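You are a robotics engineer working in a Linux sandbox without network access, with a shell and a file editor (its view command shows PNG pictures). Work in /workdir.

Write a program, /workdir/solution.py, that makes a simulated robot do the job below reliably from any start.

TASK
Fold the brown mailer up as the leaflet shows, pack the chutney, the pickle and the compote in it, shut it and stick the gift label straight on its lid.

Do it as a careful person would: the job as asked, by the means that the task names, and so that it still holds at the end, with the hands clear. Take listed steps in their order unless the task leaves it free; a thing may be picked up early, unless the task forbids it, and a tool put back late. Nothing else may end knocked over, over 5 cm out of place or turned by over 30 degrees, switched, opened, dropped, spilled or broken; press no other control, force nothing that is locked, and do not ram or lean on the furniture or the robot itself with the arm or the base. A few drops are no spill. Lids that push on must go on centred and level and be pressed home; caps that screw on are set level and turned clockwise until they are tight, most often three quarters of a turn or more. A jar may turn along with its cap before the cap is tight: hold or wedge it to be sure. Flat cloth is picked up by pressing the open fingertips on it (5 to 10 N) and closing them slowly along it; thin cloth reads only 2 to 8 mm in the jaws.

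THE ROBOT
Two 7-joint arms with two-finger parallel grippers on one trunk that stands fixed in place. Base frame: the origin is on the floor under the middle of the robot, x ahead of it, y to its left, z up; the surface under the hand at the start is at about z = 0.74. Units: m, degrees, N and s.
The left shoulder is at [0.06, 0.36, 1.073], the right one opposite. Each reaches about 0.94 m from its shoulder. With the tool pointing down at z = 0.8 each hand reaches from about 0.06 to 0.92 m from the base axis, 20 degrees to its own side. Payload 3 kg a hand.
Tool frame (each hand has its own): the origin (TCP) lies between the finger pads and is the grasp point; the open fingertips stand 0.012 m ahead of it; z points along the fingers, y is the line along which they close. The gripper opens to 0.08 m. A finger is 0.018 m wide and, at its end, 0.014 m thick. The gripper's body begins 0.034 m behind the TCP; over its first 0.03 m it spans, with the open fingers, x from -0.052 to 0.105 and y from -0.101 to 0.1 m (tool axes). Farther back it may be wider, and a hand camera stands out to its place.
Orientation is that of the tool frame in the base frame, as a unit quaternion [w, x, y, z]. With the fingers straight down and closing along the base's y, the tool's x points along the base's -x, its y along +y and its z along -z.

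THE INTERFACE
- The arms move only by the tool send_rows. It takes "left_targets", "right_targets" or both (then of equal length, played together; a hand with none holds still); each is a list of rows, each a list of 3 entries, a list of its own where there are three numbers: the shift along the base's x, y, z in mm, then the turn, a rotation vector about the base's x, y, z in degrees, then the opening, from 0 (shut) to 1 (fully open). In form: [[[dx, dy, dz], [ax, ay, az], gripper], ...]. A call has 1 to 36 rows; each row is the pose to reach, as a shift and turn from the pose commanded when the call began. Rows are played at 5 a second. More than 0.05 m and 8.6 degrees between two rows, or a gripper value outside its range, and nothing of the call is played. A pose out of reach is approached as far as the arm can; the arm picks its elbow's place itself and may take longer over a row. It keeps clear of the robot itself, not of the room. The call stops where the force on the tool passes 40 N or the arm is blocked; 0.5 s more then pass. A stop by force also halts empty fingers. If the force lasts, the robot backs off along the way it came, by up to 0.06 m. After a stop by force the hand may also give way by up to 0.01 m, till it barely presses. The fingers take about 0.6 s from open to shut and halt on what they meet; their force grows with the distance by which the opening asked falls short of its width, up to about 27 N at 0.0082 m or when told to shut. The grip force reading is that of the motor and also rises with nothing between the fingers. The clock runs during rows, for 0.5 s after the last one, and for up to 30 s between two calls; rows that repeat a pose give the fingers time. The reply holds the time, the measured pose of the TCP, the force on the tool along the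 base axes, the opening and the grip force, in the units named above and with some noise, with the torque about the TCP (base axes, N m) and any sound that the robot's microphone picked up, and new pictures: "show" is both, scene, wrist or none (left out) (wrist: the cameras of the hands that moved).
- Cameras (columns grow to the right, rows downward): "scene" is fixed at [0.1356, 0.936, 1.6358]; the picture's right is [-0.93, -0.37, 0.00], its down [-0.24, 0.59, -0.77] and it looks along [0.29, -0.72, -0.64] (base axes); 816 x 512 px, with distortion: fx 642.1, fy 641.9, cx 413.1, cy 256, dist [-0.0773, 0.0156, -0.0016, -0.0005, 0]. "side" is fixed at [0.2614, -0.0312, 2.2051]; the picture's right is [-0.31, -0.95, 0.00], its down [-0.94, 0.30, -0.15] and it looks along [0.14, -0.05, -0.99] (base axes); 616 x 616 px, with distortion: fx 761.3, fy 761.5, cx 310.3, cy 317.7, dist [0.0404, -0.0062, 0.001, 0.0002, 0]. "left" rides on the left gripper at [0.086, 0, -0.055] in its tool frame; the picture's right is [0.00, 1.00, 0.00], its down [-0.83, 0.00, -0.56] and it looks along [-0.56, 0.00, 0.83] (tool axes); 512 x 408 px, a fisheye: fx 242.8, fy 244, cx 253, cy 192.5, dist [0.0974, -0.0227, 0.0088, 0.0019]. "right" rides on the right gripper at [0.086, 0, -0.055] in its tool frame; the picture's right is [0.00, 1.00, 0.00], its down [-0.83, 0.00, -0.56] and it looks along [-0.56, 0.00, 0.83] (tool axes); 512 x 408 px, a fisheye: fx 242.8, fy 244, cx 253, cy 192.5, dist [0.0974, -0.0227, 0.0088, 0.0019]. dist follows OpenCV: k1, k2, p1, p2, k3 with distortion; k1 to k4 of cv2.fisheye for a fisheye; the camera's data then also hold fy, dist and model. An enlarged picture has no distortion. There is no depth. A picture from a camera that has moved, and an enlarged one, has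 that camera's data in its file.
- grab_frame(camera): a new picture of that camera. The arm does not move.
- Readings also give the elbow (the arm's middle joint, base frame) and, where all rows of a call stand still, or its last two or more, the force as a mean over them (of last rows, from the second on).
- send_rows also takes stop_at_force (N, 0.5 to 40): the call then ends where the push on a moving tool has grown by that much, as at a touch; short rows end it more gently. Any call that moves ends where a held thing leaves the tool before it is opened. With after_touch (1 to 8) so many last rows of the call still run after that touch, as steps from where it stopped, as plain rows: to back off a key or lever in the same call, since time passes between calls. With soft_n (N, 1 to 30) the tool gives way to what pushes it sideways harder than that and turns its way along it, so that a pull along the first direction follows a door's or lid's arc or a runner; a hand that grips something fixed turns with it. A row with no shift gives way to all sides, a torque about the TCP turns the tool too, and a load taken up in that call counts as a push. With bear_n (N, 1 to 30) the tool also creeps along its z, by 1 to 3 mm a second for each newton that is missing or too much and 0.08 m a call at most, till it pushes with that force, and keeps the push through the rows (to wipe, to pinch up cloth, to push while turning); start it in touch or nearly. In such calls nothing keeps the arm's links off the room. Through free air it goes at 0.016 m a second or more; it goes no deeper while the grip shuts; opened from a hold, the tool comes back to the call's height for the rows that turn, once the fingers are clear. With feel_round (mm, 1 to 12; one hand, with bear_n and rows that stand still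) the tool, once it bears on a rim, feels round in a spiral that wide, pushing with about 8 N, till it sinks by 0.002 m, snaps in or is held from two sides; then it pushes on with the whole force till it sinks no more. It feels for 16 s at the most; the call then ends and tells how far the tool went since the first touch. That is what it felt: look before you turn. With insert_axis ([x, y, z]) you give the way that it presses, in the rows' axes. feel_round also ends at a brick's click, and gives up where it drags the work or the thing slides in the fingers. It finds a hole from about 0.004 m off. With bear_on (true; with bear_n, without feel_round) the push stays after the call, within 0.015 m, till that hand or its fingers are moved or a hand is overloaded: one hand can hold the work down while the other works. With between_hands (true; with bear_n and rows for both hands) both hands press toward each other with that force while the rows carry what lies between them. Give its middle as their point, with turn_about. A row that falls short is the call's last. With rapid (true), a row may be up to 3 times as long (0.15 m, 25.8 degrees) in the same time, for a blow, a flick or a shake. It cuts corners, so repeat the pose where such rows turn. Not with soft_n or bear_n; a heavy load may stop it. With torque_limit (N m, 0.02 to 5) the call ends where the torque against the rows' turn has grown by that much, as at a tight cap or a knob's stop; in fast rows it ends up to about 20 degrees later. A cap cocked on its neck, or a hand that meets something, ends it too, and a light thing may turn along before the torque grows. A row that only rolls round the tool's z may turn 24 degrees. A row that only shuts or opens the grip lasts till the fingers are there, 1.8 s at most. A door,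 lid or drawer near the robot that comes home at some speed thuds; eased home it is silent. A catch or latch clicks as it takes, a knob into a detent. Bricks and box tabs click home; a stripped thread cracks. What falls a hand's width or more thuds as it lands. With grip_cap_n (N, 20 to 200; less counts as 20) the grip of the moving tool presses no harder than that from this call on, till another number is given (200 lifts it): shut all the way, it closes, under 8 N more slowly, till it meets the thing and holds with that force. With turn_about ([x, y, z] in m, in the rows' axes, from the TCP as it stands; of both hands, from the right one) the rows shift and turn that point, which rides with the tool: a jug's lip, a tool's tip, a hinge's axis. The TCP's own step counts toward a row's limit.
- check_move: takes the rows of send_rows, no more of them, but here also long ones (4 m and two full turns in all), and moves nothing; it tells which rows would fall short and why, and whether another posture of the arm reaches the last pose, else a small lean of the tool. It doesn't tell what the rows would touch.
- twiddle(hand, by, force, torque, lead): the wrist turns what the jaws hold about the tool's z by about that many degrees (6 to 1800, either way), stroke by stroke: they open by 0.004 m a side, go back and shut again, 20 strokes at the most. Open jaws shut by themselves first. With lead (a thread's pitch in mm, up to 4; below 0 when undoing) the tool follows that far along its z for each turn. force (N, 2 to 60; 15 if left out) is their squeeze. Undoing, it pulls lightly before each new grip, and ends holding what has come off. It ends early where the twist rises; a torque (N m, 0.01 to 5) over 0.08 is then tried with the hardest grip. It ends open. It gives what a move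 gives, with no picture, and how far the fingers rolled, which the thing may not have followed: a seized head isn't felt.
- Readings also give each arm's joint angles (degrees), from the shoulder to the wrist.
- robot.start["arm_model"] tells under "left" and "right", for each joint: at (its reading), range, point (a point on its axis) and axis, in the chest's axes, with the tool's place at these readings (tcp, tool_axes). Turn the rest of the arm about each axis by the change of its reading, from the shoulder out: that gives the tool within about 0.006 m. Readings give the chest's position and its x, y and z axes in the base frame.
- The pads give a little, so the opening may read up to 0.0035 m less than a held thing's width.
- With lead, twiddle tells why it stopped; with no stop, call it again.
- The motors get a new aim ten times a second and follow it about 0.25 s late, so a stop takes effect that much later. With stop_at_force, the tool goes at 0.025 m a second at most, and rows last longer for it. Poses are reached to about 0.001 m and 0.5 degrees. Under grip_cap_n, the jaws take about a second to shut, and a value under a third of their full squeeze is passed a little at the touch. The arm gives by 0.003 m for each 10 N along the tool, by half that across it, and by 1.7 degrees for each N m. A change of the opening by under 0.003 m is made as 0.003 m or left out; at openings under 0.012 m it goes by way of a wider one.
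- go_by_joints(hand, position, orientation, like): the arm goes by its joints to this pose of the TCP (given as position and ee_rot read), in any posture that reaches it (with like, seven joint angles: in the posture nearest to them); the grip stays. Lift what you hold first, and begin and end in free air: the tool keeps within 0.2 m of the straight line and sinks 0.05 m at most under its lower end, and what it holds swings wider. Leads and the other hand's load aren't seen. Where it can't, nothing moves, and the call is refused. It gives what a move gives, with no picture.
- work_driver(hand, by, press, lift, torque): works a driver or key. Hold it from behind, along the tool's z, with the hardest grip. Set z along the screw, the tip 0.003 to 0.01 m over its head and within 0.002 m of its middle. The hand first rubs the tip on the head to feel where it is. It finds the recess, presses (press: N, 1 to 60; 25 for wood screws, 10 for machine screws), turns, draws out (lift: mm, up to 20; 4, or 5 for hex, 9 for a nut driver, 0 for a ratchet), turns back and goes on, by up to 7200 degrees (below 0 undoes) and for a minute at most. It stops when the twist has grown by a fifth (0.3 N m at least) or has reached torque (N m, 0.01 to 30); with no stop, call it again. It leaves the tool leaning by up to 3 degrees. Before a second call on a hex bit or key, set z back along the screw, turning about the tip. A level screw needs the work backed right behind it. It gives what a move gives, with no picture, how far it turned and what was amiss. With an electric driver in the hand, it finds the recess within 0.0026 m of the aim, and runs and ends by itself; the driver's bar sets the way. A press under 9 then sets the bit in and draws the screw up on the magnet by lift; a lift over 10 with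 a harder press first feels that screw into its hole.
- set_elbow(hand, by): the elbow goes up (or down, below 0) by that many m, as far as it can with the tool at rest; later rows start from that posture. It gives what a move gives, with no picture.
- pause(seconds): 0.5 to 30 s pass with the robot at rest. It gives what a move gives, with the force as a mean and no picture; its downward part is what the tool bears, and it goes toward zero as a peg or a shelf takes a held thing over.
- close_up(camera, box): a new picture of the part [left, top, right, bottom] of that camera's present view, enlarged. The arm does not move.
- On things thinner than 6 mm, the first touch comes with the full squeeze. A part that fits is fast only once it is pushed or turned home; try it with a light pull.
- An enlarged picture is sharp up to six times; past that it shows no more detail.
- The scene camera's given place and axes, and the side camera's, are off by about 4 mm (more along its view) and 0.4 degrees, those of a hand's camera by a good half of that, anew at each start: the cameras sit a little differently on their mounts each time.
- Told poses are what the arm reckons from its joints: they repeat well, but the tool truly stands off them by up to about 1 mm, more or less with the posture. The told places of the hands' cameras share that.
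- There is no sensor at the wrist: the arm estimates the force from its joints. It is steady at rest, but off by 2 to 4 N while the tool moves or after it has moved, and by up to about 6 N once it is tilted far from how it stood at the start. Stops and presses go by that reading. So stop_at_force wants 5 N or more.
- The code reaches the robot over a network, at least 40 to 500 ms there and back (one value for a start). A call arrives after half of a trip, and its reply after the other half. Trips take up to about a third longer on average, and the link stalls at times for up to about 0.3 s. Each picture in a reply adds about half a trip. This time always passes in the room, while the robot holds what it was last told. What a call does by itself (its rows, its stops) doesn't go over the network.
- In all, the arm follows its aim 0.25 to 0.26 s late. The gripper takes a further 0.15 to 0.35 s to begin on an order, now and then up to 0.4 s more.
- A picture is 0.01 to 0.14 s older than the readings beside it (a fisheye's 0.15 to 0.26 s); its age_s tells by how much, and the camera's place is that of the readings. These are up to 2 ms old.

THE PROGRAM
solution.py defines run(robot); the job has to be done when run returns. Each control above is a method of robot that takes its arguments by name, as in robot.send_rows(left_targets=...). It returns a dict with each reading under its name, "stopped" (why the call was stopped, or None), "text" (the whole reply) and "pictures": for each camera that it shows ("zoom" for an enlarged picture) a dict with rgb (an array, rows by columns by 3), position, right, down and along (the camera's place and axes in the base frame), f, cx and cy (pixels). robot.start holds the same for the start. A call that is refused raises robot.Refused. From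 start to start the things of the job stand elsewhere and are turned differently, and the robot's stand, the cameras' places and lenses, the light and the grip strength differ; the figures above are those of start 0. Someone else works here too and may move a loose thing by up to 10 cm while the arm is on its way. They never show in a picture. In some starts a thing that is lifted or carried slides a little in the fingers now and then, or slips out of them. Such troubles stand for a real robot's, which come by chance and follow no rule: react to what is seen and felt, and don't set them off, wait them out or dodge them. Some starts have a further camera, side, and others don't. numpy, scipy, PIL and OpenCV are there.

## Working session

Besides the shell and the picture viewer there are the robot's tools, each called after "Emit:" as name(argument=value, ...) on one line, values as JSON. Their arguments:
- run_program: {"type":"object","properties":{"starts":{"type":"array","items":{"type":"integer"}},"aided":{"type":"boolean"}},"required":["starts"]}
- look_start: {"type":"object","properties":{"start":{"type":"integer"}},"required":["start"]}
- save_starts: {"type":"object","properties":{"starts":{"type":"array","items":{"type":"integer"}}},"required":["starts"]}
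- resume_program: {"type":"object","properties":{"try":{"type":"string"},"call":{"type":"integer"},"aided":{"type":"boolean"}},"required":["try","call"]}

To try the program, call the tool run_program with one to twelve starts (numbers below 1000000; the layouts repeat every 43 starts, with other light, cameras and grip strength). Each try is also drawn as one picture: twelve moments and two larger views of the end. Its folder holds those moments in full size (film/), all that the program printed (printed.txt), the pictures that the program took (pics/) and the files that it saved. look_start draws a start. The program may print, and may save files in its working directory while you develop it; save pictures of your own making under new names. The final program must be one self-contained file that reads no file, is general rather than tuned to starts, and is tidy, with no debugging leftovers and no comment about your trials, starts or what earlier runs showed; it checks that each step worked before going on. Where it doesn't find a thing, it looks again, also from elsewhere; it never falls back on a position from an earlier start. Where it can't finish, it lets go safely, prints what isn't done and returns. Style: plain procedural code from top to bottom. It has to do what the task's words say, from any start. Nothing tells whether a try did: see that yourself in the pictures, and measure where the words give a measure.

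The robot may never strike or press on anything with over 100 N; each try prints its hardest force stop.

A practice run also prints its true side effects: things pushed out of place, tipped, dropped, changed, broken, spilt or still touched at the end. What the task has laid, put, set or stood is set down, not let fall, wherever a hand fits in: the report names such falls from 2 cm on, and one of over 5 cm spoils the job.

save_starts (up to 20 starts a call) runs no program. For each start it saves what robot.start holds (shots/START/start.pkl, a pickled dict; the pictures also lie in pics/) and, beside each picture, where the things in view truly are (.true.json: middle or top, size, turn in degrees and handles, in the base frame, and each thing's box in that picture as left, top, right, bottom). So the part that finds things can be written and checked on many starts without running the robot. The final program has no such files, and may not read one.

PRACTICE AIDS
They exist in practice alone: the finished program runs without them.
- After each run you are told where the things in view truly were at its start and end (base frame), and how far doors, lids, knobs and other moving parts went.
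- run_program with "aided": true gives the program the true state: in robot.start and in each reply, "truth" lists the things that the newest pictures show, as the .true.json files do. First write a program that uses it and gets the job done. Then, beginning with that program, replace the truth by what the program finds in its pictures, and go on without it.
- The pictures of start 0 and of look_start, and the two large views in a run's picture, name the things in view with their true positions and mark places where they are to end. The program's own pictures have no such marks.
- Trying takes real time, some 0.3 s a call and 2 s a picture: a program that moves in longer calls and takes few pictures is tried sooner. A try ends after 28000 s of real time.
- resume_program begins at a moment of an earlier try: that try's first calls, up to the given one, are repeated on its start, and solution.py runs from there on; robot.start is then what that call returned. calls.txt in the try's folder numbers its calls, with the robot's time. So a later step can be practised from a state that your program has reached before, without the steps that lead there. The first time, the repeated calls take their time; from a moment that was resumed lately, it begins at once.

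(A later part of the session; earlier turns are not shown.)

Emit:
run_program(starts=[250,251,252,253,254,256,257,228,234,241,247,231], aided=true)

```text
start 250: the program ran to its end; ended at 942 s after 515 calls; force stops 0; side effects: none; picture: runs/120_start250/film.png
truly, at the start (base frame, m): brown mailer middle [0.566, -0.125, 0.741], turned -126.0 degrees; chutney middle [0.436, 0.218, 0.762], turned 133.0 degrees; brown mailer inside top [0.569, -0.127, 0.743], turned -126.0 degrees; pickle middle [0.571, 0.211, 0.762], turned 96.0 degrees; compote middle [0.66, 0.201, 0.762], turned 37.0 degrees; gift label middle [0.661, -0.456, 0.815], turned -119.0 degrees; brown mailer right back ear middle [0.567, -0.293, 0.741], turned to 0.0 degrees (shut 90.0, open 0.0); brown mailer back wall middle [0.648, -0.185, 0.741], turned to -0.0 degrees (shut 90.0, open 0.0); brown mailer right outer wall middle [0.482, -0.24, 0.741], turned to 0.0 degrees (shut 90.0, open 0.0); brown mailer right lid wing middle [0.656, -0.343, 0.741], turned to 0.0 degrees (shut 90.0, open 0.0); brown mailer right wall top middle [0.459, -0.271, 0.741], turned to 0.0 degrees (shut 90.0, open 0.0); brown mailer lid middle [0.728, -0.244, 0.741], turned to -0.0 degrees (shut 90.0, open 0.0); brown mailer right inner wall middle [0.437, -0.301, 0.741], turned to 0.0 degrees (shut 90.0, open 0.0); brown mailer left front ear middle [0.566, 0.043, 0.741], turned to -0.0 degrees (shut 90.0, open 0.0); brown mailer right front ear middle [0.406, -0.175, 0.741], turned to -0.0 degrees (shut 90.0, open 0.0); brown mailer front wall middle [0.485, -0.065, 0.741], turned to 0.0 degrees (shut 90.0, open 0.0)
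truly, at the end (base frame, m): gift label middle [0.455, -0.004, 0.81], turned -88.0 degrees; brown mailer lid middle [0.459, 0.017, 0.808], turned to 91.4 degrees (shut 90.0, open 0.0); brown mailer back wall middle [0.524, 0.02, 0.776], turned to 90.6 degrees (shut 90.0, open 0.0); brown mailer right wall top middle [0.463, -0.088, 0.811], turned to 87.5 degrees (shut 90.0, open 0.0); brown mailer left wall top middle [0.454, 0.122, 0.811], turned to 86.0 degrees (shut 90.0, open 0.0); brown mailer right lid wing middle [0.463, -0.079, 0.782], turned to 93.1 degrees (shut 90.0, open 0.0); brown mailer left lid wing middle [0.455, 0.112, 0.782], turned to 93.2 degrees (shut 90.0, open 0.0); brown mailer tuck flap middle [0.395, 0.014, 0.775], turned to 88.2 degrees (shut 90.0, open 0.0); brown mailer front wall middle [0.392, 0.014, 0.776], turned to 89.4 degrees (shut 90.0, open 0.0); brown mailer right inner wall middle [0.463, -0.085, 0.777], turned to 91.9 degrees (shut 90.0, open 0.0); brown mailer left inner wall middle [0.454, 0.118, 0.777], turned to 93.4 degrees (shut 90.0, open 0.0); brown mailer right outer wall middle [0.463, -0.092, 0.776], turned to 89.6 degrees (shut 90.0, open 0.0); brown mailer left outer wall middle [0.454, 0.125, 0.776], turned to 89.6 degrees (shut 90.0, open 0.0); brown mailer right front ear middle [0.426, -0.09, 0.775], turned to 89.6 degrees (shut 90.0, open 0.0); brown mailer left front ear middle [0.417, 0.12, 0.775], turned to 89.6 degrees (shut 90.0, open 0.0); label feeder middle [0.683, -0.468, 0.777], turned -119.0 degrees
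truly, parts that move: brown mailer right back ear turns from 90 (shut) to 0 (open) degrees: 0 at the start, 0 to 172 on the way, 89.6 at the end; brown mailer back wall turns from 90 (shut) to 0 (open) degrees: -0 at the start, -0 to 92 on the way, 90.6 at the end; brown mailer right outer wall turns from 90 (shut) to 0 (open) degrees: 0 at the start, 0 to 90.4 on the way, 89.6 at the end; brown mailer right lid wing turns from 90 (shut) to 0 (open) degrees: 0 at the start, -3.5 to 172 on the way, 93.1 at the end; brown mailer right wall top turns from 90 (shut) to 0 (open) degrees: 0 at the start, -0.3 to 88.9 on the way, 87.5 at the end; brown mailer lid turns from 90 (shut) to 0 (open) degrees: -0 at the start, -1.4 to 91.5 on the way, 91.4 at the end; brown mailer right inner wall turns from 90 (shut) to 0 (open) degrees: 0 at the start, 0 to 139.5 on the way, 91.9 at the end; brown mailer left front ear turns from 90 (shut) to 0 (open) degrees: -0 at the start, -0 to 172 on the way, 89.6 at the end
DONE

start 251: the program ran to its end; ended at 860 s after 507 calls; force stops 0; side effects: jam label is still touched; picture: runs/120_start251/film.png
truly, at the start (base frame, m): brown mailer middle [0.482, -0.032, 0.741], turned -115.0 degrees; chutney middle [0.46, 0.279, 0.762], turned 100.0 degrees; brown mailer inside top [0.486, -0.034, 0.743], turned -115.0 degrees; pickle middle [0.58, 0.298, 0.762], turned 52.0 degrees; compote middle [0.676, 0.214, 0.762], turned -153.0 degrees; gift label middle [0.678, -0.351, 0.815], turned -112.0 degrees; brown mailer right back ear middle [0.516, -0.197, 0.741], turned to 0.0 degrees (shut 90.0, open 0.0); brown mailer right outer wall middle [0.422, -0.162, 0.741], turned to 0.0 degrees (shut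 90.0, open 0.0); brown mailer right wall top middle [0.406, -0.197, 0.741], turned to 0.0 degrees (shut 90.0, open 0.0); brown mailer right inner wall middle [0.391, -0.23, 0.741], turned to 0.0 degrees (shut 90.0, open 0.0); brown mailer right lid wing middle [0.614, -0.228, 0.741], turned to 0.0 degrees (shut 90.0, open 0.0); brown mailer back wall middle [0.574, -0.075, 0.741], turned to -0.0 degrees (shut 90.0, open 0.0); brown mailer right front ear middle [0.335, -0.113, 0.741], turned to -0.0 degrees (shut 90.0, open 0.0); brown mailer left front ear middle [0.448, 0.132, 0.741], turned to -0.0 degrees (shut 90.0, open 0.0); brown mailer left inner wall middle [0.573, 0.166, 0.741], turned to 0.0 degrees (shut 90.0, open 0.0); brown mailer lid middle [0.664, -0.116, 0.741], turned to -0.0 degrees (shut 90.0, open 0.0)
truly, at the end (base frame, m): brown mailer inside top [0.468, 0.017, 0.743], turned -88.0 degrees; gift label middle [0.668, -0.389, 1.101], turned 1.0 degrees; brown mailer left wall top middle [0.462, 0.122, 0.811], turned to 86.6 degrees (shut 90.0, open 0.0); brown mailer left outer wall middle [0.462, 0.125, 0.776], turned to 89.6 degrees (shut 90.0, open 0.0); brown mailer left lid wing middle [0.462, 0.112, 0.782], turned to 93.6 degrees (shut 90.0, open 0.0); brown mailer left inner wall middle [0.462, 0.118, 0.777], turned to 92.8 degrees (shut 90.0, open 0.0); brown mailer left front ear middle [0.425, 0.121, 0.775], turned to 89.6 degrees (shut 90.0, open 0.0); label feeder middle [0.702, -0.36, 0.777], turned -112.0 degrees; brown mailer lid middle [0.465, 0.017, 0.808], turned to 90.9 degrees (shut 90.0, open 0.0); brown mailer back wall middle [0.53, 0.019, 0.776], turned to 91.1 degrees (shut 90.0, open 0.0); brown mailer front wall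 middle [0.397, 0.015, 0.776], turned to 89.2 degrees (shut 90.0, open 0.0); brown mailer tuck flap middle [0.4, 0.015, 0.775], turned to 88.7 degrees (shut 90.0, open 0.0)
truly, parts that move: brown mailer right back ear turns from 90 (shut) to 0 (open) degrees: 0 at the start, 0 to 172 on the way, 89.6 at the end; brown mailer right outer wall turns from 90 (shut) to 0 (open) degrees: 0 at the start, 0 to 90.4 on the way, 89.6 at the end; brown mailer right wall top turns from 90 (shut) to 0 (open) degrees: 0 at the start, -0.3 to 89.5 on the way, 88.1 at the end; brown mailer right inner wall turns from 90 (shut) to 0 (open) degrees: 0 at the start, 0 to 140.2 on the way, 91.3 at the end; brown mailer right lid wing turns from 90 (shut) to 0 (open) degrees: 0 at the start, -6.6 to 172 on the way, 96.1 at the end; brown mailer back wall turns from 90 (shut) to 0 (open) degrees: -0 at the start, -0 to 92 on the way, 91.1 at the end; brown mailer right front ear turns from 90 (shut) to 0 (open) degrees: -0 at the start, -0 to 172 on the way, 89.6 at the end; brown mailer left front ear turns from 90 (shut) to 0 (open) degrees: -0 at the start, -0 to 172 on the way, 89.6 at the end
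FAILED in stick_label RuntimeError('the label is not on its feeder')

start 252: the program ran to its end; ended at 998 s after 544 calls; force stops 1, the hardest at 40 N; side effects: none; picture: runs/120_start252/film.png
truly, at the start (base frame, m): brown mailer middle [0.365, 0.042, 0.741], turned -81.0 degrees; chutney middle [0.476, 0.314, 0.762], turned 116.0 degrees; brown mailer inside top [0.369, 0.042, 0.743], turned -81.0 degrees; pickle middle [0.572, 0.278, 0.762], turned -24.0 degrees; compote middle [0.725, 0.126, 0.762], turned -89.0 degrees; gift label middle [0.436, -0.425, 0.815], turned -60.0 degrees; brown mailer left lid wing middle [0.545, 0.194, 0.741], turned to 0.0 degrees (shut 90.0, open 0.0); brown mailer left back ear middle [0.443, 0.19, 0.741], turned to 0.0 degrees (shut 90.0, open 0.0); brown mailer right back ear middle [0.485, -0.076, 0.741], turned to 0.0 degrees (shut 90.0, open 0.0); brown mailer right lid wing middle [0.583, -0.049, 0.741], turned to 0.0 degrees (shut 90.0, open 0.0); brown mailer left inner wall middle [0.332, 0.257, 0.741], turned to 0.0 degrees (shut 90.0, open 0.0); brown mailer right inner wall middle [0.399, -0.174, 0.741], turned to 0.0 degrees (shut 90.0, open 0.0); brown mailer right wall top middle [0.393, -0.137, 0.741], turned to 0.0 degrees (shut 90.0, open 0.0); brown mailer left wall top middle [0.337, 0.22, 0.741], turned to 0.0 degrees (shut 90.0, open 0.0); brown mailer right outer wall middle [0.387, -0.1, 0.741], turned to 0.0 degrees (shut 90.0, open 0.0); brown mailer left outer wall middle [0.343, 0.183, 0.741], turned to 0.0 degrees (shut 90.0, open 0.0)
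truly, at the end (base frame, m): gift label middle [0.453, 0.007, 0.81], turned -93.0 degrees; brown mailer lid middle [0.455, 0.028, 0.808], turned to 91.5 degrees (shut 90.0, open 0.0); brown mailer back wall middle [0.52, 0.025, 0.776], turned to 90.6 degrees (shut 90.0, open 0.0); brown mailer left wall top middle [0.458, 0.133, 0.811], turned to 86.4 degrees (shut 90.0, open 0.0); brown mailer right wall top middle [0.45, -0.077, 0.811], turned to 85.8 degrees (shut 90.0, open 0.0); brown mailer left lid wing middle [0.459, 0.123, 0.782], turned to 94.1 degrees (shut 90.0, open 0.0); brown mailer right lid wing middle [0.451, -0.067, 0.782], turned to 94.7 degrees (shut 90.0, open 0.0); brown mailer tuck flap middle [0.39, 0.03, 0.775], turned to 88.1 degrees (shut 90.0, open 0.0); brown mailer front wall middle [0.387, 0.031, 0.776], turned to 89.4 degrees (shut 90.0, open 0.0); brown mailer left inner wall middle [0.458, 0.129, 0.777], turned to 93.0 degrees (shut 90.0, open 0.0); brown mailer right inner wall middle [0.45, -0.073, 0.777], turned to 93.6 degrees (shut 90.0, open 0.0); brown mailer left outer wall middle [0.458, 0.136, 0.776], turned to 89.6 degrees (shut 90.0, open 0.0); brown mailer right outer wall middle [0.45, -0.081, 0.776], turned to 89.6 degrees (shut 90.0, open 0.0); brown mailer left front ear middle [0.421, 0.134, 0.775], turned to 89.6 degrees (shut 90.0, open 0.0); brown mailer right front ear middle [0.413, -0.076, 0.775], turned to 89.6 degrees (shut 90.0, open 0.0); label feeder middle [0.459, -0.412, 0.777], turned -60.0 degrees
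truly, parts that move: brown mailer left lid wing turns from 90 (shut) to 0 (open) degrees: 0 at the start, -2.6 to 172 on the way, 94.1 at the end; brown mailer left back ear turns from 90 (shut) to 0 (open) degrees: 0 at the start, 0 to 172 on the way, 89.6 at the end; brown mailer right back ear turns from 90 (shut) to 0 (open) degrees: 0 at the start, 0 to 172 on the way, 89.6 at the end; brown mailer right lid wing turns from 90 (shut) to 0 (open) degrees: 0 at the start, -11.8 to 172 on the way, 94.7 at the end; brown mailer left inner wall turns from 90 (shut) to 0 (open) degrees: 0 at the start, 0 to 140.1 on the way, 93 at the end; brown mailer right inner wall turns from 90 (shut) to 0 (open) degrees: 0 at the start, 0 to 140.4 on the way, 93.6 at the end; brown mailer right wall top turns from 90 (shut) to 0 (open) degrees: 0 at the start, -0.2 to 88.8 on the way, 85.8 at the end; brown mailer left wall top turns from 90 (shut) to 0 (open) degrees: 0 at the start, -0.4 to 89.6 on the way, 86.4 at the end
DONE

start 253: the program ran to its end; ended at 985 s after 526 calls; force stops 1, the hardest at 40 N; side effects: none; picture: runs/120_start253/film.png
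truly, at the start (base frame, m): brown mailer middle [0.429, -0.021, 0.741], turned -81.0 degrees; chutney middle [0.461, 0.396, 0.762], turned 144.0 degrees; brown mailer inside top [0.433, -0.02, 0.743], turned -81.0 degrees; pickle middle [0.658, 0.345, 0.762], turned -121.0 degrees; compote middle [0.543, 0.298, 0.762], turned -58.0 degrees; gift label middle [0.594, -0.354, 0.815], turned -83.0 degrees; brown mailer right lid wing middle [0.647, -0.109, 0.741], turned to 0.0 degrees (shut 90.0, open 0.0); brown mailer right back ear middle [0.549, -0.138, 0.741], turned to 0.0 degrees (shut 90.0, open 0.0); brown mailer lid middle [0.626, 0.012, 0.741], turned to -0.0 degrees (shut 90.0, open 0.0); brown mailer tuck flap middle [0.721, 0.027, 0.741], turned to -0.0 degrees (shut 90.0, open 0.0); label feeder middle [0.619, -0.351, 0.777], turned -83.0 degrees; leaflet middle [0.9, 0.042, 0.873], turned -86.0 degrees; brown mailer left lid wing middle [0.608, 0.133, 0.741], turned to 0.0 degrees (shut 90.0, open 0.0); brown mailer back wall middle [0.528, -0.004, 0.741], turned to -0.0 degrees (shut 90.0, open 0.0); brown mailer left back ear middle [0.505, 0.129, 0.741], turned to 0.0 degrees (shut 90.0, open 0.0); brown mailer left inner wall middle [0.393, 0.195, 0.741], turned to 0.0 degrees (shut 90.0, open 0.0)
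truly, at the end (base frame, m): gift label middle [0.46, 0.009, 0.81], turned -91.0 degrees; brown mailer lid middle [0.457, 0.031, 0.808], turned to 91.5 degrees (shut 90.0, open 0.0); brown mailer back wall middle [0.522, 0.03, 0.776], turned to 90.6 degrees (shut 90.0, open 0.0); brown mailer right wall top middle [0.455, -0.074, 0.811], turned to 85.4 degrees (shut 90.0, open 0.0); brown mailer left wall top middle [0.457, 0.136, 0.811], turned to 86.6 degrees (shut 90.0, open 0.0); brown mailer right lid wing middle [0.456, -0.066, 0.782], turned to 89.2 degrees (shut 90.0, open 0.0); brown mailer left lid wing middle [0.458, 0.127, 0.782], turned to 93.5 degrees (shut 90.0, open 0.0); brown mailer tuck flap middle [0.392, 0.032, 0.775], turned to 88.1 degrees (shut 90.0, open 0.0); brown mailer front wall middle [0.389, 0.032, 0.776], turned to 89.4 degrees (shut 90.0, open 0.0); brown mailer right inner wall middle [0.455, -0.07, 0.777], turned to 94.0 degrees (shut 90.0, open 0.0); brown mailer left inner wall middle [0.457, 0.133, 0.777], turned to 92.8 degrees (shut 90.0, open 0.0); brown mailer right outer wall middle [0.455, -0.077, 0.776], turned to 89.6 degrees (shut 90.0, open 0.0); brown mailer left outer wall middle [0.457, 0.14, 0.776], turned to 89.6 degrees (shut 90.0, open 0.0); brown mailer right front ear middle [0.418, -0.074, 0.775], turned to 89.6 degrees (shut 90.0, open 0.0); brown mailer left front ear middle [0.42, 0.137, 0.775], turned to 89.6 degrees (shut 90.0, open 0.0); label feeder middle [0.62, -0.351, 0.777], turned -83.0 degrees
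truly, parts that move: brown mailer right lid wing turns from 90 (shut) to 0 (open) degrees: 0 at the start, -7.4 to 172 on the way, 89.2 at the end; brown mailer right back ear turns from 90 (shut) to 0 (open) degrees: 0 at the start, 0 to 172 on the way, 89.6 at the end; brown mailer lid turns from 90 (shut) to 0 (open) degrees: -0 at the start, -1.1 to 91.5 on the way, 91.5 at the end; brown mailer tuck flap turns from 90 (shut) to 0 (open) degrees: -0 at the start, -0.3 to 117 on the way, 88.1 at the end; brown mailer left lid wing turns from 90 (shut) to 0 (open) degrees: 0 at the start, -2.8 to 172 on the way, 93.5 at the end; brown mailer back wall turns from 90 (shut) to 0 (open) degrees: -0 at the start, -0 to 91.8 on the way, 90.6 at the end; brown mailer left back ear turns from 90 (shut) to 0 (open) degrees: 0 at the start, 0 to 172 on the way, 89.6 at the end; brown mailer left inner wall turns from 90 (shut) to 0 (open) degrees: 0 at the start, -0.1 to 140.8 on the way, 92.8 at the end
DONE

start 254: the program ran to its end; ended at 863 s after 536 calls; force stops 1, the hardest at 40 N; side effects: none; picture: runs/120_start254/film.png
truly, at the start (base frame, m): brown mailer middle [0.375, 0.004, 0.741], turned -86.0 degrees; chutney middle [0.351, 0.335, 0.762], turned -130.0 degrees; brown mailer inside top [0.379, 0.004, 0.743], turned -86.0 degrees; pickle middle [0.497, 0.372, 0.762], turned 150.0 degrees; compote middle [0.583, 0.249, 0.762], turned -122.0 degrees; gift label middle [0.6, -0.307, 0.815], turned -51.0 degrees; brown mailer right lid wing middle [0.585, -0.105, 0.741], turned to 0.0 degrees (shut 90.0, open 0.0); label feeder middle [0.62, -0.291, 0.777], turned -51.0 degrees; brown mailer left inner wall middle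 [0.361, 0.222, 0.741], turned to 0.0 degrees (shut 90.0, open 0.0); brown mailer right back ear middle [0.484, -0.124, 0.741], turned to 0.0 degrees (shut 90.0, open 0.0); brown mailer left wall top middle [0.363, 0.185, 0.741], turned to 0.0 degrees (shut 90.0, open 0.0); brown mailer lid middle [0.575, 0.018, 0.741], turned to -0.0 degrees (shut 90.0, open 0.0); brown mailer tuck flap middle [0.671, 0.024, 0.741], turned to -0.0 degrees (shut 90.0, open 0.0); brown mailer left back ear middle [0.466, 0.146, 0.741], turned to 0.0 degrees (shut 90.0, open 0.0); brown mailer left outer wall middle [0.366, 0.147, 0.741], turned to 0.0 degrees (shut 90.0, open 0.0); brown mailer back wall middle [0.476, 0.011, 0.741], turned to -0.0 degrees (shut 90.0, open 0.0)
truly, at the end (base frame, m): gift label middle [0.454, 0.006, 0.81], turned -91.0 degrees; brown mailer lid middle [0.457, 0.027, 0.808], turned to 91.5 degrees (shut 90.0, open 0.0); brown mailer back wall middle [0.522, 0.026, 0.776], turned to 90.5 degrees (shut 90.0, open 0.0); brown mailer left wall top middle [0.457, 0.132, 0.811], turned to 86.2 degrees (shut 90.0, open 0.0); brown mailer right wall top middle [0.455, -0.078, 0.811], turned to 86.5 degrees (shut 90.0, open 0.0); brown mailer left lid wing middle [0.457, 0.122, 0.782], turned to 94.7 degrees (shut 90.0, open 0.0); brown mailer right lid wing middle [0.455, -0.07, 0.782], turned to 89.2 degrees (shut 90.0, open 0.0); brown mailer tuck flap middle [0.392, 0.028, 0.775], turned to 88.1 degrees (shut 90.0, open 0.0); brown mailer front wall middle [0.389, 0.028, 0.776], turned to 89.4 degrees (shut 90.0, open 0.0); brown mailer left inner wall middle [0.457, 0.128, 0.777], turned to 93.2 degrees (shut 90.0, open 0.0); brown mailer right inner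 wall middle [0.455, -0.074, 0.777], turned to 92.9 degrees (shut 90.0, open 0.0); brown mailer left outer wall middle [0.457, 0.135, 0.776], turned to 89.6 degrees (shut 90.0, open 0.0); brown mailer right outer wall middle [0.454, -0.082, 0.776], turned to 89.6 degrees (shut 90.0, open 0.0); brown mailer left front ear middle [0.42, 0.132, 0.775], turned to 89.6 degrees (shut 90.0, open 0.0); brown mailer right front ear middle [0.418, -0.078, 0.775], turned to 89.6 degrees (shut 90.0, open 0.0); label feeder middle [0.62, -0.291, 0.777], turned -51.0 degrees
truly, parts that move: brown mailer right lid wing turns from 90 (shut) to 0 (open) degrees: 0 at the start, -6.1 to 172 on the way, 89.2 at the end; brown mailer left inner wall turns from 90 (shut) to 0 (open) degrees: 0 at the start, 0 to 141 on the way, 93.2 at the end; brown mailer right back ear turns from 90 (shut) to 0 (open) degrees: 0 at the start, 0 to 172 on the way, 89.6 at the end; brown mailer left wall top turns from 90 (shut) to 0 (open) degrees: 0 at the start, -0.3 to 89.4 on the way, 86.2 at the end; brown mailer lid turns from 90 (shut) to 0 (open) degrees: -0 at the start, -1.4 to 91.5 on the way, 91.5 at the end; brown mailer tuck flap turns from 90 (shut) to 0 (open) degrees: -0 at the start, -0 to 117.1 on the way, 88.1 at the end; brown mailer left back ear turns from 90 (shut) to 0 (open) degrees: 0 at the start, 0 to 172 on the way, 89.6 at the end; brown mailer left outer wall turns from 90 (shut) to 0 (open) degrees: 0 at the start, 0 to 90.4 on the way, 89.6 at the end
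DONE

start 256: the program ran to its end; ended at 1075 s after 523 calls; force stops 1, the hardest at 40 N; side effects: none; picture: runs/120_start256/film.png
truly, at the start (base frame, m): brown mailer middle [0.555, -0.159, 0.741], turned -110.0 degrees; chutney middle [0.719, 0.181, 0.762], turned 1.0 degrees; brown mailer inside top [0.558, -0.161, 0.743], turned -110.0 degrees; pickle middle [0.49, 0.252, 0.762], turned -149.0 degrees; compote middle [0.627, 0.17, 0.762], turned -162.0 degrees; gift label middle [0.829, -0.473, 0.815], turned -125.0 degrees; brown mailer left front ear middle [0.508, 0.002, 0.741], turned to -0.0 degrees (shut 90.0, open 0.0); brown mailer right front ear middle [0.414, -0.251, 0.741], turned to -0.0 degrees (shut 90.0, open 0.0); brown mailer right outer wall middle [0.505, -0.293, 0.741], turned to 0.0 degrees (shut 90.0, open 0.0); brown mailer left inner wall middle [0.631, 0.045, 0.741], turned to 0.0 degrees (shut 90.0, open 0.0); brown mailer right wall top middle [0.492, -0.329, 0.741], turned to 0.0 degrees (shut 90.0, open 0.0); brown mailer right inner wall middle [0.479, -0.364, 0.741], turned to 0.0 degrees (shut 90.0, open 0.0); brown mailer left wall top middle [0.618, 0.01, 0.741], turned to 0.0 degrees (shut 90.0, open 0.0); brown mailer left outer wall middle [0.604, -0.025, 0.741], turned to 0.0 degrees (shut 90.0, open 0.0); brown mailer front wall middle [0.46, -0.124, 0.741], turned to 0.0 degrees (shut 90.0, open 0.0); brown mailer right back ear middle [0.601, -0.321, 0.741], turned to 0.0 degrees (shut 90.0, open 0.0)
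truly, at the end (base frame, m): gift label middle [0.475, 0.029, 0.81], turned -92.0 degrees; brown mailer lid middle [0.479, 0.049, 0.808], turned to 91.5 degrees (shut 90.0, open 0.0); brown mailer back wall middle [0.544, 0.047, 0.776], turned to 90.6 degrees (shut 90.0, open 0.0); brown mailer right wall top middle [0.474, -0.056, 0.811], turned to 87.7 degrees (shut 90.0, open 0.0); brown mailer left wall top middle [0.482, 0.154, 0.811], turned to 86.2 degrees (shut 90.0, open 0.0); brown mailer left lid wing middle [0.482, 0.143, 0.782], turned to 95.9 degrees (shut 90.0, open 0.0); brown mailer right lid wing middle [0.476, -0.048, 0.782], turned to 89.2 degrees (shut 90.0, open 0.0); brown mailer tuck flap middle [0.415, 0.051, 0.775], turned to 88.1 degrees (shut 90.0, open 0.0); brown mailer front wall middle [0.411, 0.051, 0.776], turned to 89.4 degrees (shut 90.0, open 0.0); brown mailer right inner wall middle [0.475, -0.052, 0.777], turned to 91.7 degrees (shut 90.0, open 0.0); brown mailer left inner wall middle [0.482, 0.15, 0.777], turned to 93.2 degrees (shut 90.0, open 0.0); brown mailer right outer wall middle [0.474, -0.06, 0.776], turned to 89.6 degrees (shut 90.0, open 0.0); brown mailer left outer wall middle [0.482, 0.157, 0.776], turned to 89.6 degrees (shut 90.0, open 0.0); brown mailer right front ear middle [0.438, -0.055, 0.775], turned to 89.6 degrees (shut 90.0, open 0.0); brown mailer left front ear middle [0.445, 0.155, 0.775], turned to 89.6 degrees (shut 90.0, open 0.0)
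truly, parts that move: brown mailer left front ear turns from 90 (shut) to 0 (open) degrees: -0 at the start, -0 to 172 on the way, 89.6 at the end; brown mailer right front ear turns from 90 (shut) to 0 (open) degrees: -0 at the start, -0 to 172 on the way, 89.6 at the end; brown mailer right outer wall turns from 90 (shut) to 0 (open) degrees: 0 at the start, -0.2 to 90.4 on the way, 89.6 at the end; brown mailer left inner wall turns from 90 (shut) to 0 (open) degrees: 0 at the start, -0.1 to 139.6 on the way, 93.2 at the end; brown mailer right wall top turns from 90 (shut) to 0 (open) degrees: 0 at the start, -0.2 to 89 on the way, 87.7 at the end; brown mailer right inner wall turns from 90 (shut) to 0 (open) degrees: 0 at the start, 0 to 139.8 on the way, 91.7 at the end; brown mailer left wall top turns from 90 (shut) to 0 (open) degrees: 0 at the start, -0.4 to 88.9 on the way, 86.2 at the end; brown mailer left outer wall turns from 90 (shut) to 0 (open) degrees: 0 at the start, -0.4 to 90.4 on the way, 89.6 at the end
DONE

start 257: the program ran to its end; ended at 1014 s after 507 calls; force stops 0; side effects: jam label is still touched; picture: runs/120_start257/film.png
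truly, at the start (base frame, m): brown mailer middle [0.456, -0.021, 0.741], turned -107.0 degrees; chutney middle [0.355, 0.18, 0.762], turned -75.0 degrees; brown mailer inside top [0.46, -0.022, 0.743], turned -107.0 degrees; pickle middle [0.477, 0.326, 0.762], turned -30.0 degrees; compote middle [0.605, 0.324, 0.762], turned -82.0 degrees; gift label middle [0.705, -0.343, 0.815], turned -115.0 degrees; brown mailer left inner wall middle [0.519, 0.188, 0.741], turned to 0.0 degrees (shut 90.0, open 0.0); brown mailer left wall top middle [0.508, 0.152, 0.741], turned to 0.0 degrees (shut 90.0, open 0.0); brown mailer left outer wall middle [0.497, 0.116, 0.741], turned to 0.0 degrees (shut 90.0, open 0.0); brown mailer right lid wing middle [0.613, -0.197, 0.741], turned to 0.0 degrees (shut 90.0, open 0.0); brown mailer left front ear middle [0.399, 0.137, 0.741], turned to -0.0 degrees (shut 90.0, open 0.0); brown mailer right back ear middle [0.512, -0.179, 0.741], turned to 0.0 degrees (shut 90.0, open 0.0); brown mailer lid middle [0.648, -0.079, 0.741], turned to -0.0 degrees (shut 90.0, open 0.0); brown mailer left back ear middle [0.59, 0.079, 0.741], turned to 0.0 degrees (shut 90.0, open 0.0); label feeder middle [0.728, -0.354, 0.777], turned -115.0 degrees; brown mailer tuck flap middle [0.74, -0.106, 0.741], turned to -0.0 degrees (shut 90.0, open 0.0)
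truly, at the end (base frame, m): brown mailer middle [0.462, 0.019, 0.741], turned -86.0 degrees; brown mailer inside top [0.466, 0.019, 0.743], turned -86.0 degrees; gift label middle [0.714, -0.435, 1.065], turned -97.0 degrees; brown mailer left wall top middle [0.455, 0.124, 0.811], turned to 86.8 degrees (shut 90.0, open 0.0); brown mailer left outer wall middle [0.454, 0.127, 0.776], turned to 89.6 degrees (shut 90.0, open 0.0); brown mailer left lid wing middle [0.456, 0.114, 0.782], turned to 94.7 degrees (shut 90.0, open 0.0); brown mailer left inner wall middle [0.455, 0.12, 0.777], turned to 92.6 degrees (shut 90.0, open 0.0); brown mailer left front ear middle [0.418, 0.121, 0.775], turned to 89.6 degrees (shut 90.0, open 0.0); label feeder middle [0.728, -0.354, 0.777], turned -115.0 degrees; brown mailer lid middle [0.462, 0.019, 0.808], turned to 91.1 degrees (shut 90.0, open 0.0); brown mailer back wall middle [0.528, 0.024, 0.776], turned to 91.0 degrees (shut 90.0, open 0.0); brown mailer front wall middle [0.395, 0.014, 0.776], turned to 89.3 degrees (shut 90.0, open 0.0); brown mailer tuck flap middle [0.398, 0.014, 0.775], turned to 88.6 degrees (shut 90.0, open 0.0)
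truly, parts that move: brown mailer left inner wall turns from 90 (shut) to 0 (open) degrees: 0 at the start, 0 to 140.7 on the way, 92.6 at the end; brown mailer left wall top turns from 90 (shut) to 0 (open) degrees: 0 at the start, -0.2 to 88.6 on the way, 86.8 at the end; brown mailer left outer wall turns from 90 (shut) to 0 (open) degrees: 0 at the start, 0 to 90.4 on the way, 89.6 at the end; brown mailer right lid wing turns from 90 (shut) to 0 (open) degrees: 0 at the start, -5.9 to 172 on the way, 101.9 at the end; brown mailer left front ear turns from 90 (shut) to 0 (open) degrees: -0 at the start, -0 to 172 on the way, 89.6 at the end; brown mailer right back ear turns from 90 (shut) to 0 (open) degrees: 0 at the start, 0 to 172 on the way, 89.6 at the end; brown mailer lid turns from 90 (shut) to 0 (open) degrees: -0 at the start, -0.9 to 91.1 on the way, 91.1 at the end; brown mailer left back ear turns from 90 (shut) to 0 (open) degrees: 0 at the start, 0 to 172 on the way, 89.6 at the end
FAILED in stick_label RuntimeError('the label is not on its feeder')

start 228: the program ran to its end; ended at 814 s after 500 calls; force stops 0; side effects: none; picture: runs/120_start228/film.png
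truly, at the start (base frame, m): brown mailer middle [0.495, -0.06, 0.741], turned -115.0 degrees; chutney middle [0.494, 0.365, 0.762], turned -52.0 degrees; brown mailer inside top [0.499, -0.061, 0.743], turned -115.0 degrees; pickle middle [0.671, 0.213, 0.762], turned -173.0 degrees; compote middle [0.76, 0.221, 0.762], turned 40.0 degrees; gift label middle [0.683, -0.342, 0.815], turned -119.0 degrees; brown mailer right back ear middle [0.528, -0.224, 0.741], turned to 0.0 degrees (shut 90.0, open 0.0); brown mailer right outer wall middle [0.434, -0.189, 0.741], turned to 0.0 degrees (shut 90.0, open 0.0); brown mailer right wall top middle [0.418, -0.223, 0.741], turned to 0.0 degrees (shut 90.0, open 0.0); brown mailer back wall middle [0.587, -0.103, 0.741], turned to -0.0 degrees (shut 90.0, open 0.0); brown mailer right inner wall middle [0.402, -0.257, 0.741], turned to 0.0 degrees (shut 90.0, open 0.0); brown mailer right lid wing middle [0.625, -0.257, 0.741], turned to 0.0 degrees (shut 90.0, open 0.0); brown mailer right front ear middle [0.347, -0.139, 0.741], turned to -0.0 degrees (shut 90.0, open 0.0); brown mailer lid middle [0.677, -0.145, 0.741], turned to -0.0 degrees (shut 90.0, open 0.0); brown mailer front wall middle [0.404, -0.017, 0.741], turned to 0.0 degrees (shut 90.0, open 0.0); label feeder middle [0.706, -0.354, 0.777], turned -119.0 degrees
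truly, at the end (base frame, m): brown mailer middle [0.453, 0.026, 0.741], turned -93.0 degrees; gift label middle [0.451, 0.006, 0.81], turned -93.0 degrees; brown mailer lid middle [0.454, 0.026, 0.808], turned to 91.5 degrees (shut 90.0, open 0.0); brown mailer back wall middle [0.519, 0.023, 0.776], turned to 90.6 degrees (shut 90.0, open 0.0); brown mailer left wall top middle [0.458, 0.132, 0.811], turned to 86.7 degrees (shut 90.0, open 0.0); brown mailer right wall top middle [0.448, -0.079, 0.811], turned to 88.0 degrees (shut 90.0, open 0.0); brown mailer left lid wing middle [0.458, 0.122, 0.782], turned to 93.2 degrees (shut 90.0, open 0.0); brown mailer right lid wing middle [0.449, -0.066, 0.782], turned to 98.8 degrees (shut 90.0, open 0.0); brown mailer tuck flap middle [0.389, 0.029, 0.775], turned to 88.1 degrees (shut 90.0, open 0.0); brown mailer front wall middle [0.386, 0.03, 0.776], turned to 89.4 degrees (shut 90.0, open 0.0); brown mailer left inner wall middle [0.457, 0.128, 0.777], turned to 92.7 degrees (shut 90.0, open 0.0); brown mailer right inner wall middle [0.448, -0.075, 0.777], turned to 91.4 degrees (shut 90.0, open 0.0); brown mailer left outer wall middle [0.458, 0.135, 0.776], turned to 89.6 degrees (shut 90.0, open 0.0); brown mailer right outer wall middle [0.448, -0.082, 0.776], turned to 89.6 degrees (shut 90.0, open 0.0); brown mailer left front ear middle [0.421, 0.133, 0.775], turned to 89.6 degrees (shut 90.0, open 0.0); brown mailer right front ear middle [0.411, -0.077, 0.775], turned to 89.6 degrees (shut 90.0, open 0.0)
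truly, parts that move: brown mailer right back ear turns from 90 (shut) to 0 (open) degrees: 0 at the start, 0 to 172 on the way, 89.6 at the end; brown mailer right outer wall turns from 90 (shut) to 0 (open) degrees: 0 at the start, 0 to 90.4 on the way, 89.6 at the end; brown mailer right wall top turns from 90 (shut) to 0 (open) degrees: 0 at the start, -0.2 to 89.4 on the way, 88 at the end; brown mailer back wall turns from 90 (shut) to 0 (open) degrees: -0 at the start, -0 to 91.9 on the way, 90.6 at the end; brown mailer right inner wall turns from 90 (shut) to 0 (open) degrees: 0 at the start, 0 to 140 on the way, 91.4 at the end; brown mailer right lid wing turns from 90 (shut) to 0 (open) degrees: 0 at the start, -13.7 to 172 on the way, 98.8 at the end; brown mailer right front ear turns from 90 (shut) to 0 (open) degrees: -0 at the start, -0 to 172 on the way, 89.6 at the end; brown mailer lid turns from 90 (shut) to 0 (open) degrees: -0 at the start, -0.7 to 91.5 on the way, 91.5 at the end
DONE

start 234: the program ran to its end; ended at 835 s after 520 calls; force stops 0; side effects: none; picture: runs/120_start234/film.png
truly, at the start (base frame, m): brown mailer middle [0.48, 0.063, 0.741], turned -88.0 degrees; chutney middle [0.431, 0.378, 0.762], turned -180.0 degrees; brown mailer inside top [0.484, 0.063, 0.743], turned -88.0 degrees; pickle middle [0.79, 0.25, 0.762], turned -25.0 degrees; compote middle [0.635, 0.305, 0.762], turned 60.0 degrees; gift label middle [0.763, -0.293, 0.815], turned -78.0 degrees; brown mailer left inner wall middle [0.472, 0.281, 0.741], turned to 0.0 degrees (shut 90.0, open 0.0); brown mailer left wall top middle [0.473, 0.243, 0.741], turned to 0.0 degrees (shut 90.0, open 0.0); brown mailer left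 front ear middle [0.375, 0.194, 0.741], turned to -0.0 degrees (shut 90.0, open 0.0); brown mailer left outer wall middle [0.475, 0.205, 0.741], turned to 0.0 degrees (shut 90.0, open 0.0); brown mailer left back ear middle [0.575, 0.201, 0.741], turned to 0.0 degrees (shut 90.0, open 0.0); brown mailer right front ear middle [0.385, -0.076, 0.741], turned to -0.0 degrees (shut 90.0, open 0.0); brown mailer right outer wall middle [0.485, -0.08, 0.741], turned to 0.0 degrees (shut 90.0, open 0.0); brown mailer right wall top middle [0.487, -0.118, 0.741], turned to 0.0 degrees (shut 90.0, open 0.0); brown mailer front wall middle [0.379, 0.059, 0.741], turned to 0.0 degrees (shut 90.0, open 0.0); brown mailer right inner wall middle [0.488, -0.155, 0.741], turned to 0.0 degrees (shut 90.0, open 0.0)
truly, at the end (base frame, m): gift label middle [0.448, 0.007, 0.81], turned -88.0 degrees; brown mailer lid middle [0.449, 0.024, 0.808], turned to 91.5 degrees (shut 90.0, open 0.0); brown mailer back wall middle [0.514, 0.027, 0.776], turned to 90.6 degrees (shut 90.0, open 0.0); brown mailer left wall top middle [0.444, 0.129, 0.811], turned to 87.4 degrees (shut 90.0, open 0.0); brown mailer right wall top middle [0.452, -0.081, 0.811], turned to 87.6 degrees (shut 90.0, open 0.0); brown mailer left lid wing middle [0.445, 0.12, 0.782], turned to 93.5 degrees (shut 90.0, open 0.0); brown mailer right lid wing middle [0.453, -0.073, 0.782], turned to 89.2 degrees (shut 90.0, open 0.0); brown mailer tuck flap middle [0.385, 0.022, 0.775], turned to 88.1 degrees (shut 90.0, open 0.0); brown mailer front wall middle [0.381, 0.022, 0.776], turned to 89.4 degrees (shut 90.0, open 0.0); brown mailer left inner wall middle [0.444, 0.126, 0.777], turned to 92.0 degrees (shut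 90.0, open 0.0); brown mailer right inner wall middle [0.452, -0.077, 0.777], turned to 91.8 degrees (shut 90.0, open 0.0); brown mailer left outer wall middle [0.444, 0.133, 0.776], turned to 89.6 degrees (shut 90.0, open 0.0); brown mailer right outer wall middle [0.453, -0.084, 0.776], turned to 89.6 degrees (shut 90.0, open 0.0); brown mailer left front ear middle [0.407, 0.128, 0.775], turned to 89.6 degrees (shut 90.0, open 0.0); brown mailer right front ear middle [0.416, -0.082, 0.775], turned to 89.6 degrees (shut 90.0, open 0.0); label feeder middle [0.788, -0.287, 0.777], turned -78.0 degrees
truly, parts that move: brown mailer left inner wall turns from 90 (shut) to 0 (open) degrees: 0 at the start, 0 to 139.8 on the way, 92 at the end; brown mailer left wall top turns from 90 (shut) to 0 (open) degrees: 0 at the start, -0.3 to 88.8 on the way, 87.4 at the end; brown mailer left front ear turns from 90 (shut) to 0 (open) degrees: -0 at the start, -0 to 172 on the way, 89.6 at the end; brown mailer left outer wall turns from 90 (shut) to 0 (open) degrees: 0 at the start, 0 to 90.4 on the way, 89.6 at the end; brown mailer left back ear turns from 90 (shut) to 0 (open) degrees: 0 at the start, 0 to 172 on the way, 89.6 at the end; brown mailer right front ear turns from 90 (shut) to 0 (open) degrees: -0 at the start, -0 to 172 on the way, 89.6 at the end; brown mailer right outer wall turns from 90 (shut) to 0 (open) degrees: 0 at the start, 0 to 90.4 on the way, 89.6 at the end; brown mailer right wall top turns from 90 (shut) to 0 (open) degrees: 0 at the start, -0.3 to 88.9 on the way, 87.6 at the end
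DONE

start 241: the program ran to its end; ended at 976 s after 492 calls; force stops 0; side effects: none; picture: runs/120_start241/film.png
truly, at the start (base frame, m): brown mailer middle [0.485, -0.004, 0.741], turned -100.0 degrees; chutney middle [0.645, 0.257, 0.762], turned 44.0 degrees; brown mailer inside top [0.489, -0.004, 0.743], turned -100.0 degrees; pickle middle [0.607, 0.418, 0.762], turned -74.0 degrees; compote middle [0.446, 0.345, 0.762], turned -117.0 degrees; gift label middle [0.71, -0.304, 0.815], turned -78.0 degrees; brown mailer right back ear middle [0.56, -0.154, 0.741], turned to 0.0 degrees (shut 90.0, open 0.0); brown mailer back wall middle [0.585, -0.021, 0.741], turned to -0.0 degrees (shut 90.0, open 0.0); brown mailer right lid wing middle [0.663, -0.159, 0.741], turned to 0.0 degrees (shut 90.0, open 0.0); brown mailer right outer wall middle [0.461, -0.145, 0.741], turned to 0.0 degrees (shut 90.0, open 0.0); brown mailer lid middle [0.682, -0.038, 0.741], turned to -0.0 degrees (shut 90.0, open 0.0); brown mailer right wall top middle [0.454, -0.182, 0.741], turned to 0.0 degrees (shut 90.0, open 0.0); brown mailer right inner wall middle [0.448, -0.219, 0.741], turned to 0.0 degrees (shut 90.0, open 0.0); label feeder middle [0.736, -0.299, 0.777], turned -78.0 degrees; brown mailer right front ear middle [0.364, -0.12, 0.741], turned to -0.0 degrees (shut 90.0, open 0.0); brown mailer tuck flap middle [0.777, -0.054, 0.741], turned to -0.0 degrees (shut 90.0, open 0.0)
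truly, at the end (base frame, m): gift label middle [0.45, 0.002, 0.81], turned -89.0 degrees; brown mailer lid middle [0.456, 0.023, 0.808], turned to 91.5 degrees (shut 90.0, open 0.0); brown mailer right wall top middle [0.457, -0.083, 0.811], turned to 87.5 degrees (shut 90.0, open 0.0); brown mailer back wall middle [0.521, 0.024, 0.776], turned to 90.6 degrees (shut 90.0, open 0.0); brown mailer left wall top middle [0.453, 0.128, 0.811], turned to 87.6 degrees (shut 90.0, open 0.0); brown mailer left lid wing middle [0.454, 0.118, 0.782], turned to 94.3 degrees (shut 90.0, open 0.0); brown mailer right lid wing middle [0.458, -0.075, 0.782], turned to 89.2 degrees (shut 90.0, open 0.0); brown mailer tuck flap middle [0.392, 0.021, 0.775], turned to 88.1 degrees (shut 90.0, open 0.0); brown mailer front wall middle [0.388, 0.021, 0.776], turned to 89.4 degrees (shut 90.0, open 0.0); brown mailer right inner wall middle [0.457, -0.079, 0.777], turned to 91.9 degrees (shut 90.0, open 0.0); brown mailer left inner wall middle [0.453, 0.124, 0.777], turned to 91.8 degrees (shut 90.0, open 0.0); brown mailer right outer wall middle [0.457, -0.086, 0.776], turned to 89.6 degrees (shut 90.0, open 0.0); brown mailer left outer wall middle [0.453, 0.131, 0.776], turned to 89.6 degrees (shut 90.0, open 0.0); brown mailer right front ear middle [0.421, -0.083, 0.775], turned to 89.6 degrees (shut 90.0, open 0.0); brown mailer left front ear middle [0.416, 0.127, 0.775], turned to 89.6 degrees (shut 90.0, open 0.0); label feeder middle [0.735, -0.299, 0.777], turned -78.0 degrees
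truly, parts that move: brown mailer right back ear turns from 90 (shut) to 0 (open) degrees: 0 at the start, 0 to 172 on the way, 89.6 at the end; brown mailer back wall turns from 90 (shut) to 0 (open) degrees: -0 at the start, -0 to 91.8 on the way, 90.6 at the end; brown mailer right lid wing turns from 90 (shut) to 0 (open) degrees: 0 at the start, -8 to 172 on the way, 89.2 at the end; brown mailer right outer wall turns from 90 (shut) to 0 (open) degrees: 0 at the start, 0 to 90.4 on the way, 89.6 at the end; brown mailer lid turns from 90 (shut) to 0 (open) degrees: -0 at the start, -0.7 to 91.5 on the way, 91.5 at the end; brown mailer right wall top turns from 90 (shut) to 0 (open) degrees: 0 at the start, -0.4 to 88.7 on the way, 87.5 at the end; brown mailer right inner wall turns from 90 (shut) to 0 (open) degrees: 0 at the start, 0 to 139.8 on the way, 91.9 at the end; brown mailer right front ear turns from 90 (shut) to 0 (open) degrees: -0 at the start, -0 to 172 on the way, 89.6 at the end
DONE

start 247: the program ran to its end; ended at 875 s after 539 calls; force stops 0; side effects: none; picture: runs/120_start247/film.png
truly, at the start (base frame, m): brown mailer middle [0.403, 0.001, 0.741], turned -77.0 degrees; chutney middle [0.404, 0.335, 0.762], turned 107.0 degrees; brown mailer inside top [0.407, 0.002, 0.743], turned -77.0 degrees; pickle middle [0.55, 0.321, 0.762], turned 6.0 degrees; compote middle [0.662, 0.293, 0.762], turned 41.0 degrees; gift label middle [0.604, -0.302, 0.815], turned -100.0 degrees; brown mailer right back ear middle [0.53, -0.109, 0.741], turned to 0.0 degrees (shut 90.0, open 0.0); brown mailer right outer wall middle [0.435, -0.139, 0.741], turned to 0.0 degrees (shut 90.0, open 0.0); brown mailer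 back wall middle [0.502, 0.023, 0.741], turned to -0.0 degrees (shut 90.0, open 0.0); brown mailer right wall top middle [0.443, -0.175, 0.741], turned to 0.0 degrees (shut 90.0, open 0.0); brown mailer right inner wall middle [0.451, -0.212, 0.741], turned to 0.0 degrees (shut 90.0, open 0.0); brown mailer right lid wing middle [0.627, -0.074, 0.741], turned to 0.0 degrees (shut 90.0, open 0.0); brown mailer lid middle [0.598, 0.046, 0.741], turned to -0.0 degrees (shut 90.0, open 0.0); brown mailer right front ear middle [0.336, -0.153, 0.741], turned to -0.0 degrees (shut 90.0, open 0.0); brown mailer front wall middle [0.305, -0.022, 0.741], turned to 0.0 degrees (shut 90.0, open 0.0); brown mailer left back ear middle [0.47, 0.155, 0.741], turned to 0.0 degrees (shut 90.0, open 0.0)
truly, at the end (base frame, m): gift label middle [0.466, 0.005, 0.81], turned -91.0 degrees; brown mailer lid middle [0.459, 0.027, 0.808], turned to 91.5 degrees (shut 90.0, open 0.0); brown mailer back wall middle [0.524, 0.027, 0.776], turned to 90.6 degrees (shut 90.0, open 0.0); brown mailer right wall top middle [0.457, -0.078, 0.811], turned to 85.8 degrees (shut 90.0, open 0.0); brown mailer left wall top middle [0.459, 0.132, 0.811], turned to 86.8 degrees (shut 90.0, open 0.0); brown mailer right lid wing middle [0.458, -0.066, 0.782], turned to 99.6 degrees (shut 90.0, open 0.0); brown mailer left lid wing middle [0.459, 0.123, 0.782], turned to 92.0 degrees (shut 90.0, open 0.0); brown mailer tuck flap middle [0.394, 0.028, 0.775], turned to 88.1 degrees (shut 90.0, open 0.0); brown mailer front wall middle [0.391, 0.028, 0.776], turned to 89.4 degrees (shut 90.0, open 0.0); brown mailer right inner wall middle [0.457, -0.074, 0.777], turned to 93.6 degrees (shut 90.0, open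 0.0); brown mailer left inner wall middle [0.459, 0.129, 0.777], turned to 92.6 degrees (shut 90.0, open 0.0); brown mailer right outer wall middle [0.457, -0.081, 0.776], turned to 89.6 degrees (shut 90.0, open 0.0); brown mailer left outer wall middle [0.459, 0.136, 0.776], turned to 89.6 degrees (shut 90.0, open 0.0); brown mailer right front ear middle [0.421, -0.078, 0.775], turned to 89.6 degrees (shut 90.0, open 0.0); brown mailer left front ear middle [0.422, 0.132, 0.775], turned to 89.6 degrees (shut 90.0, open 0.0); label feeder middle [0.63, -0.306, 0.777], turned -100.0 degrees
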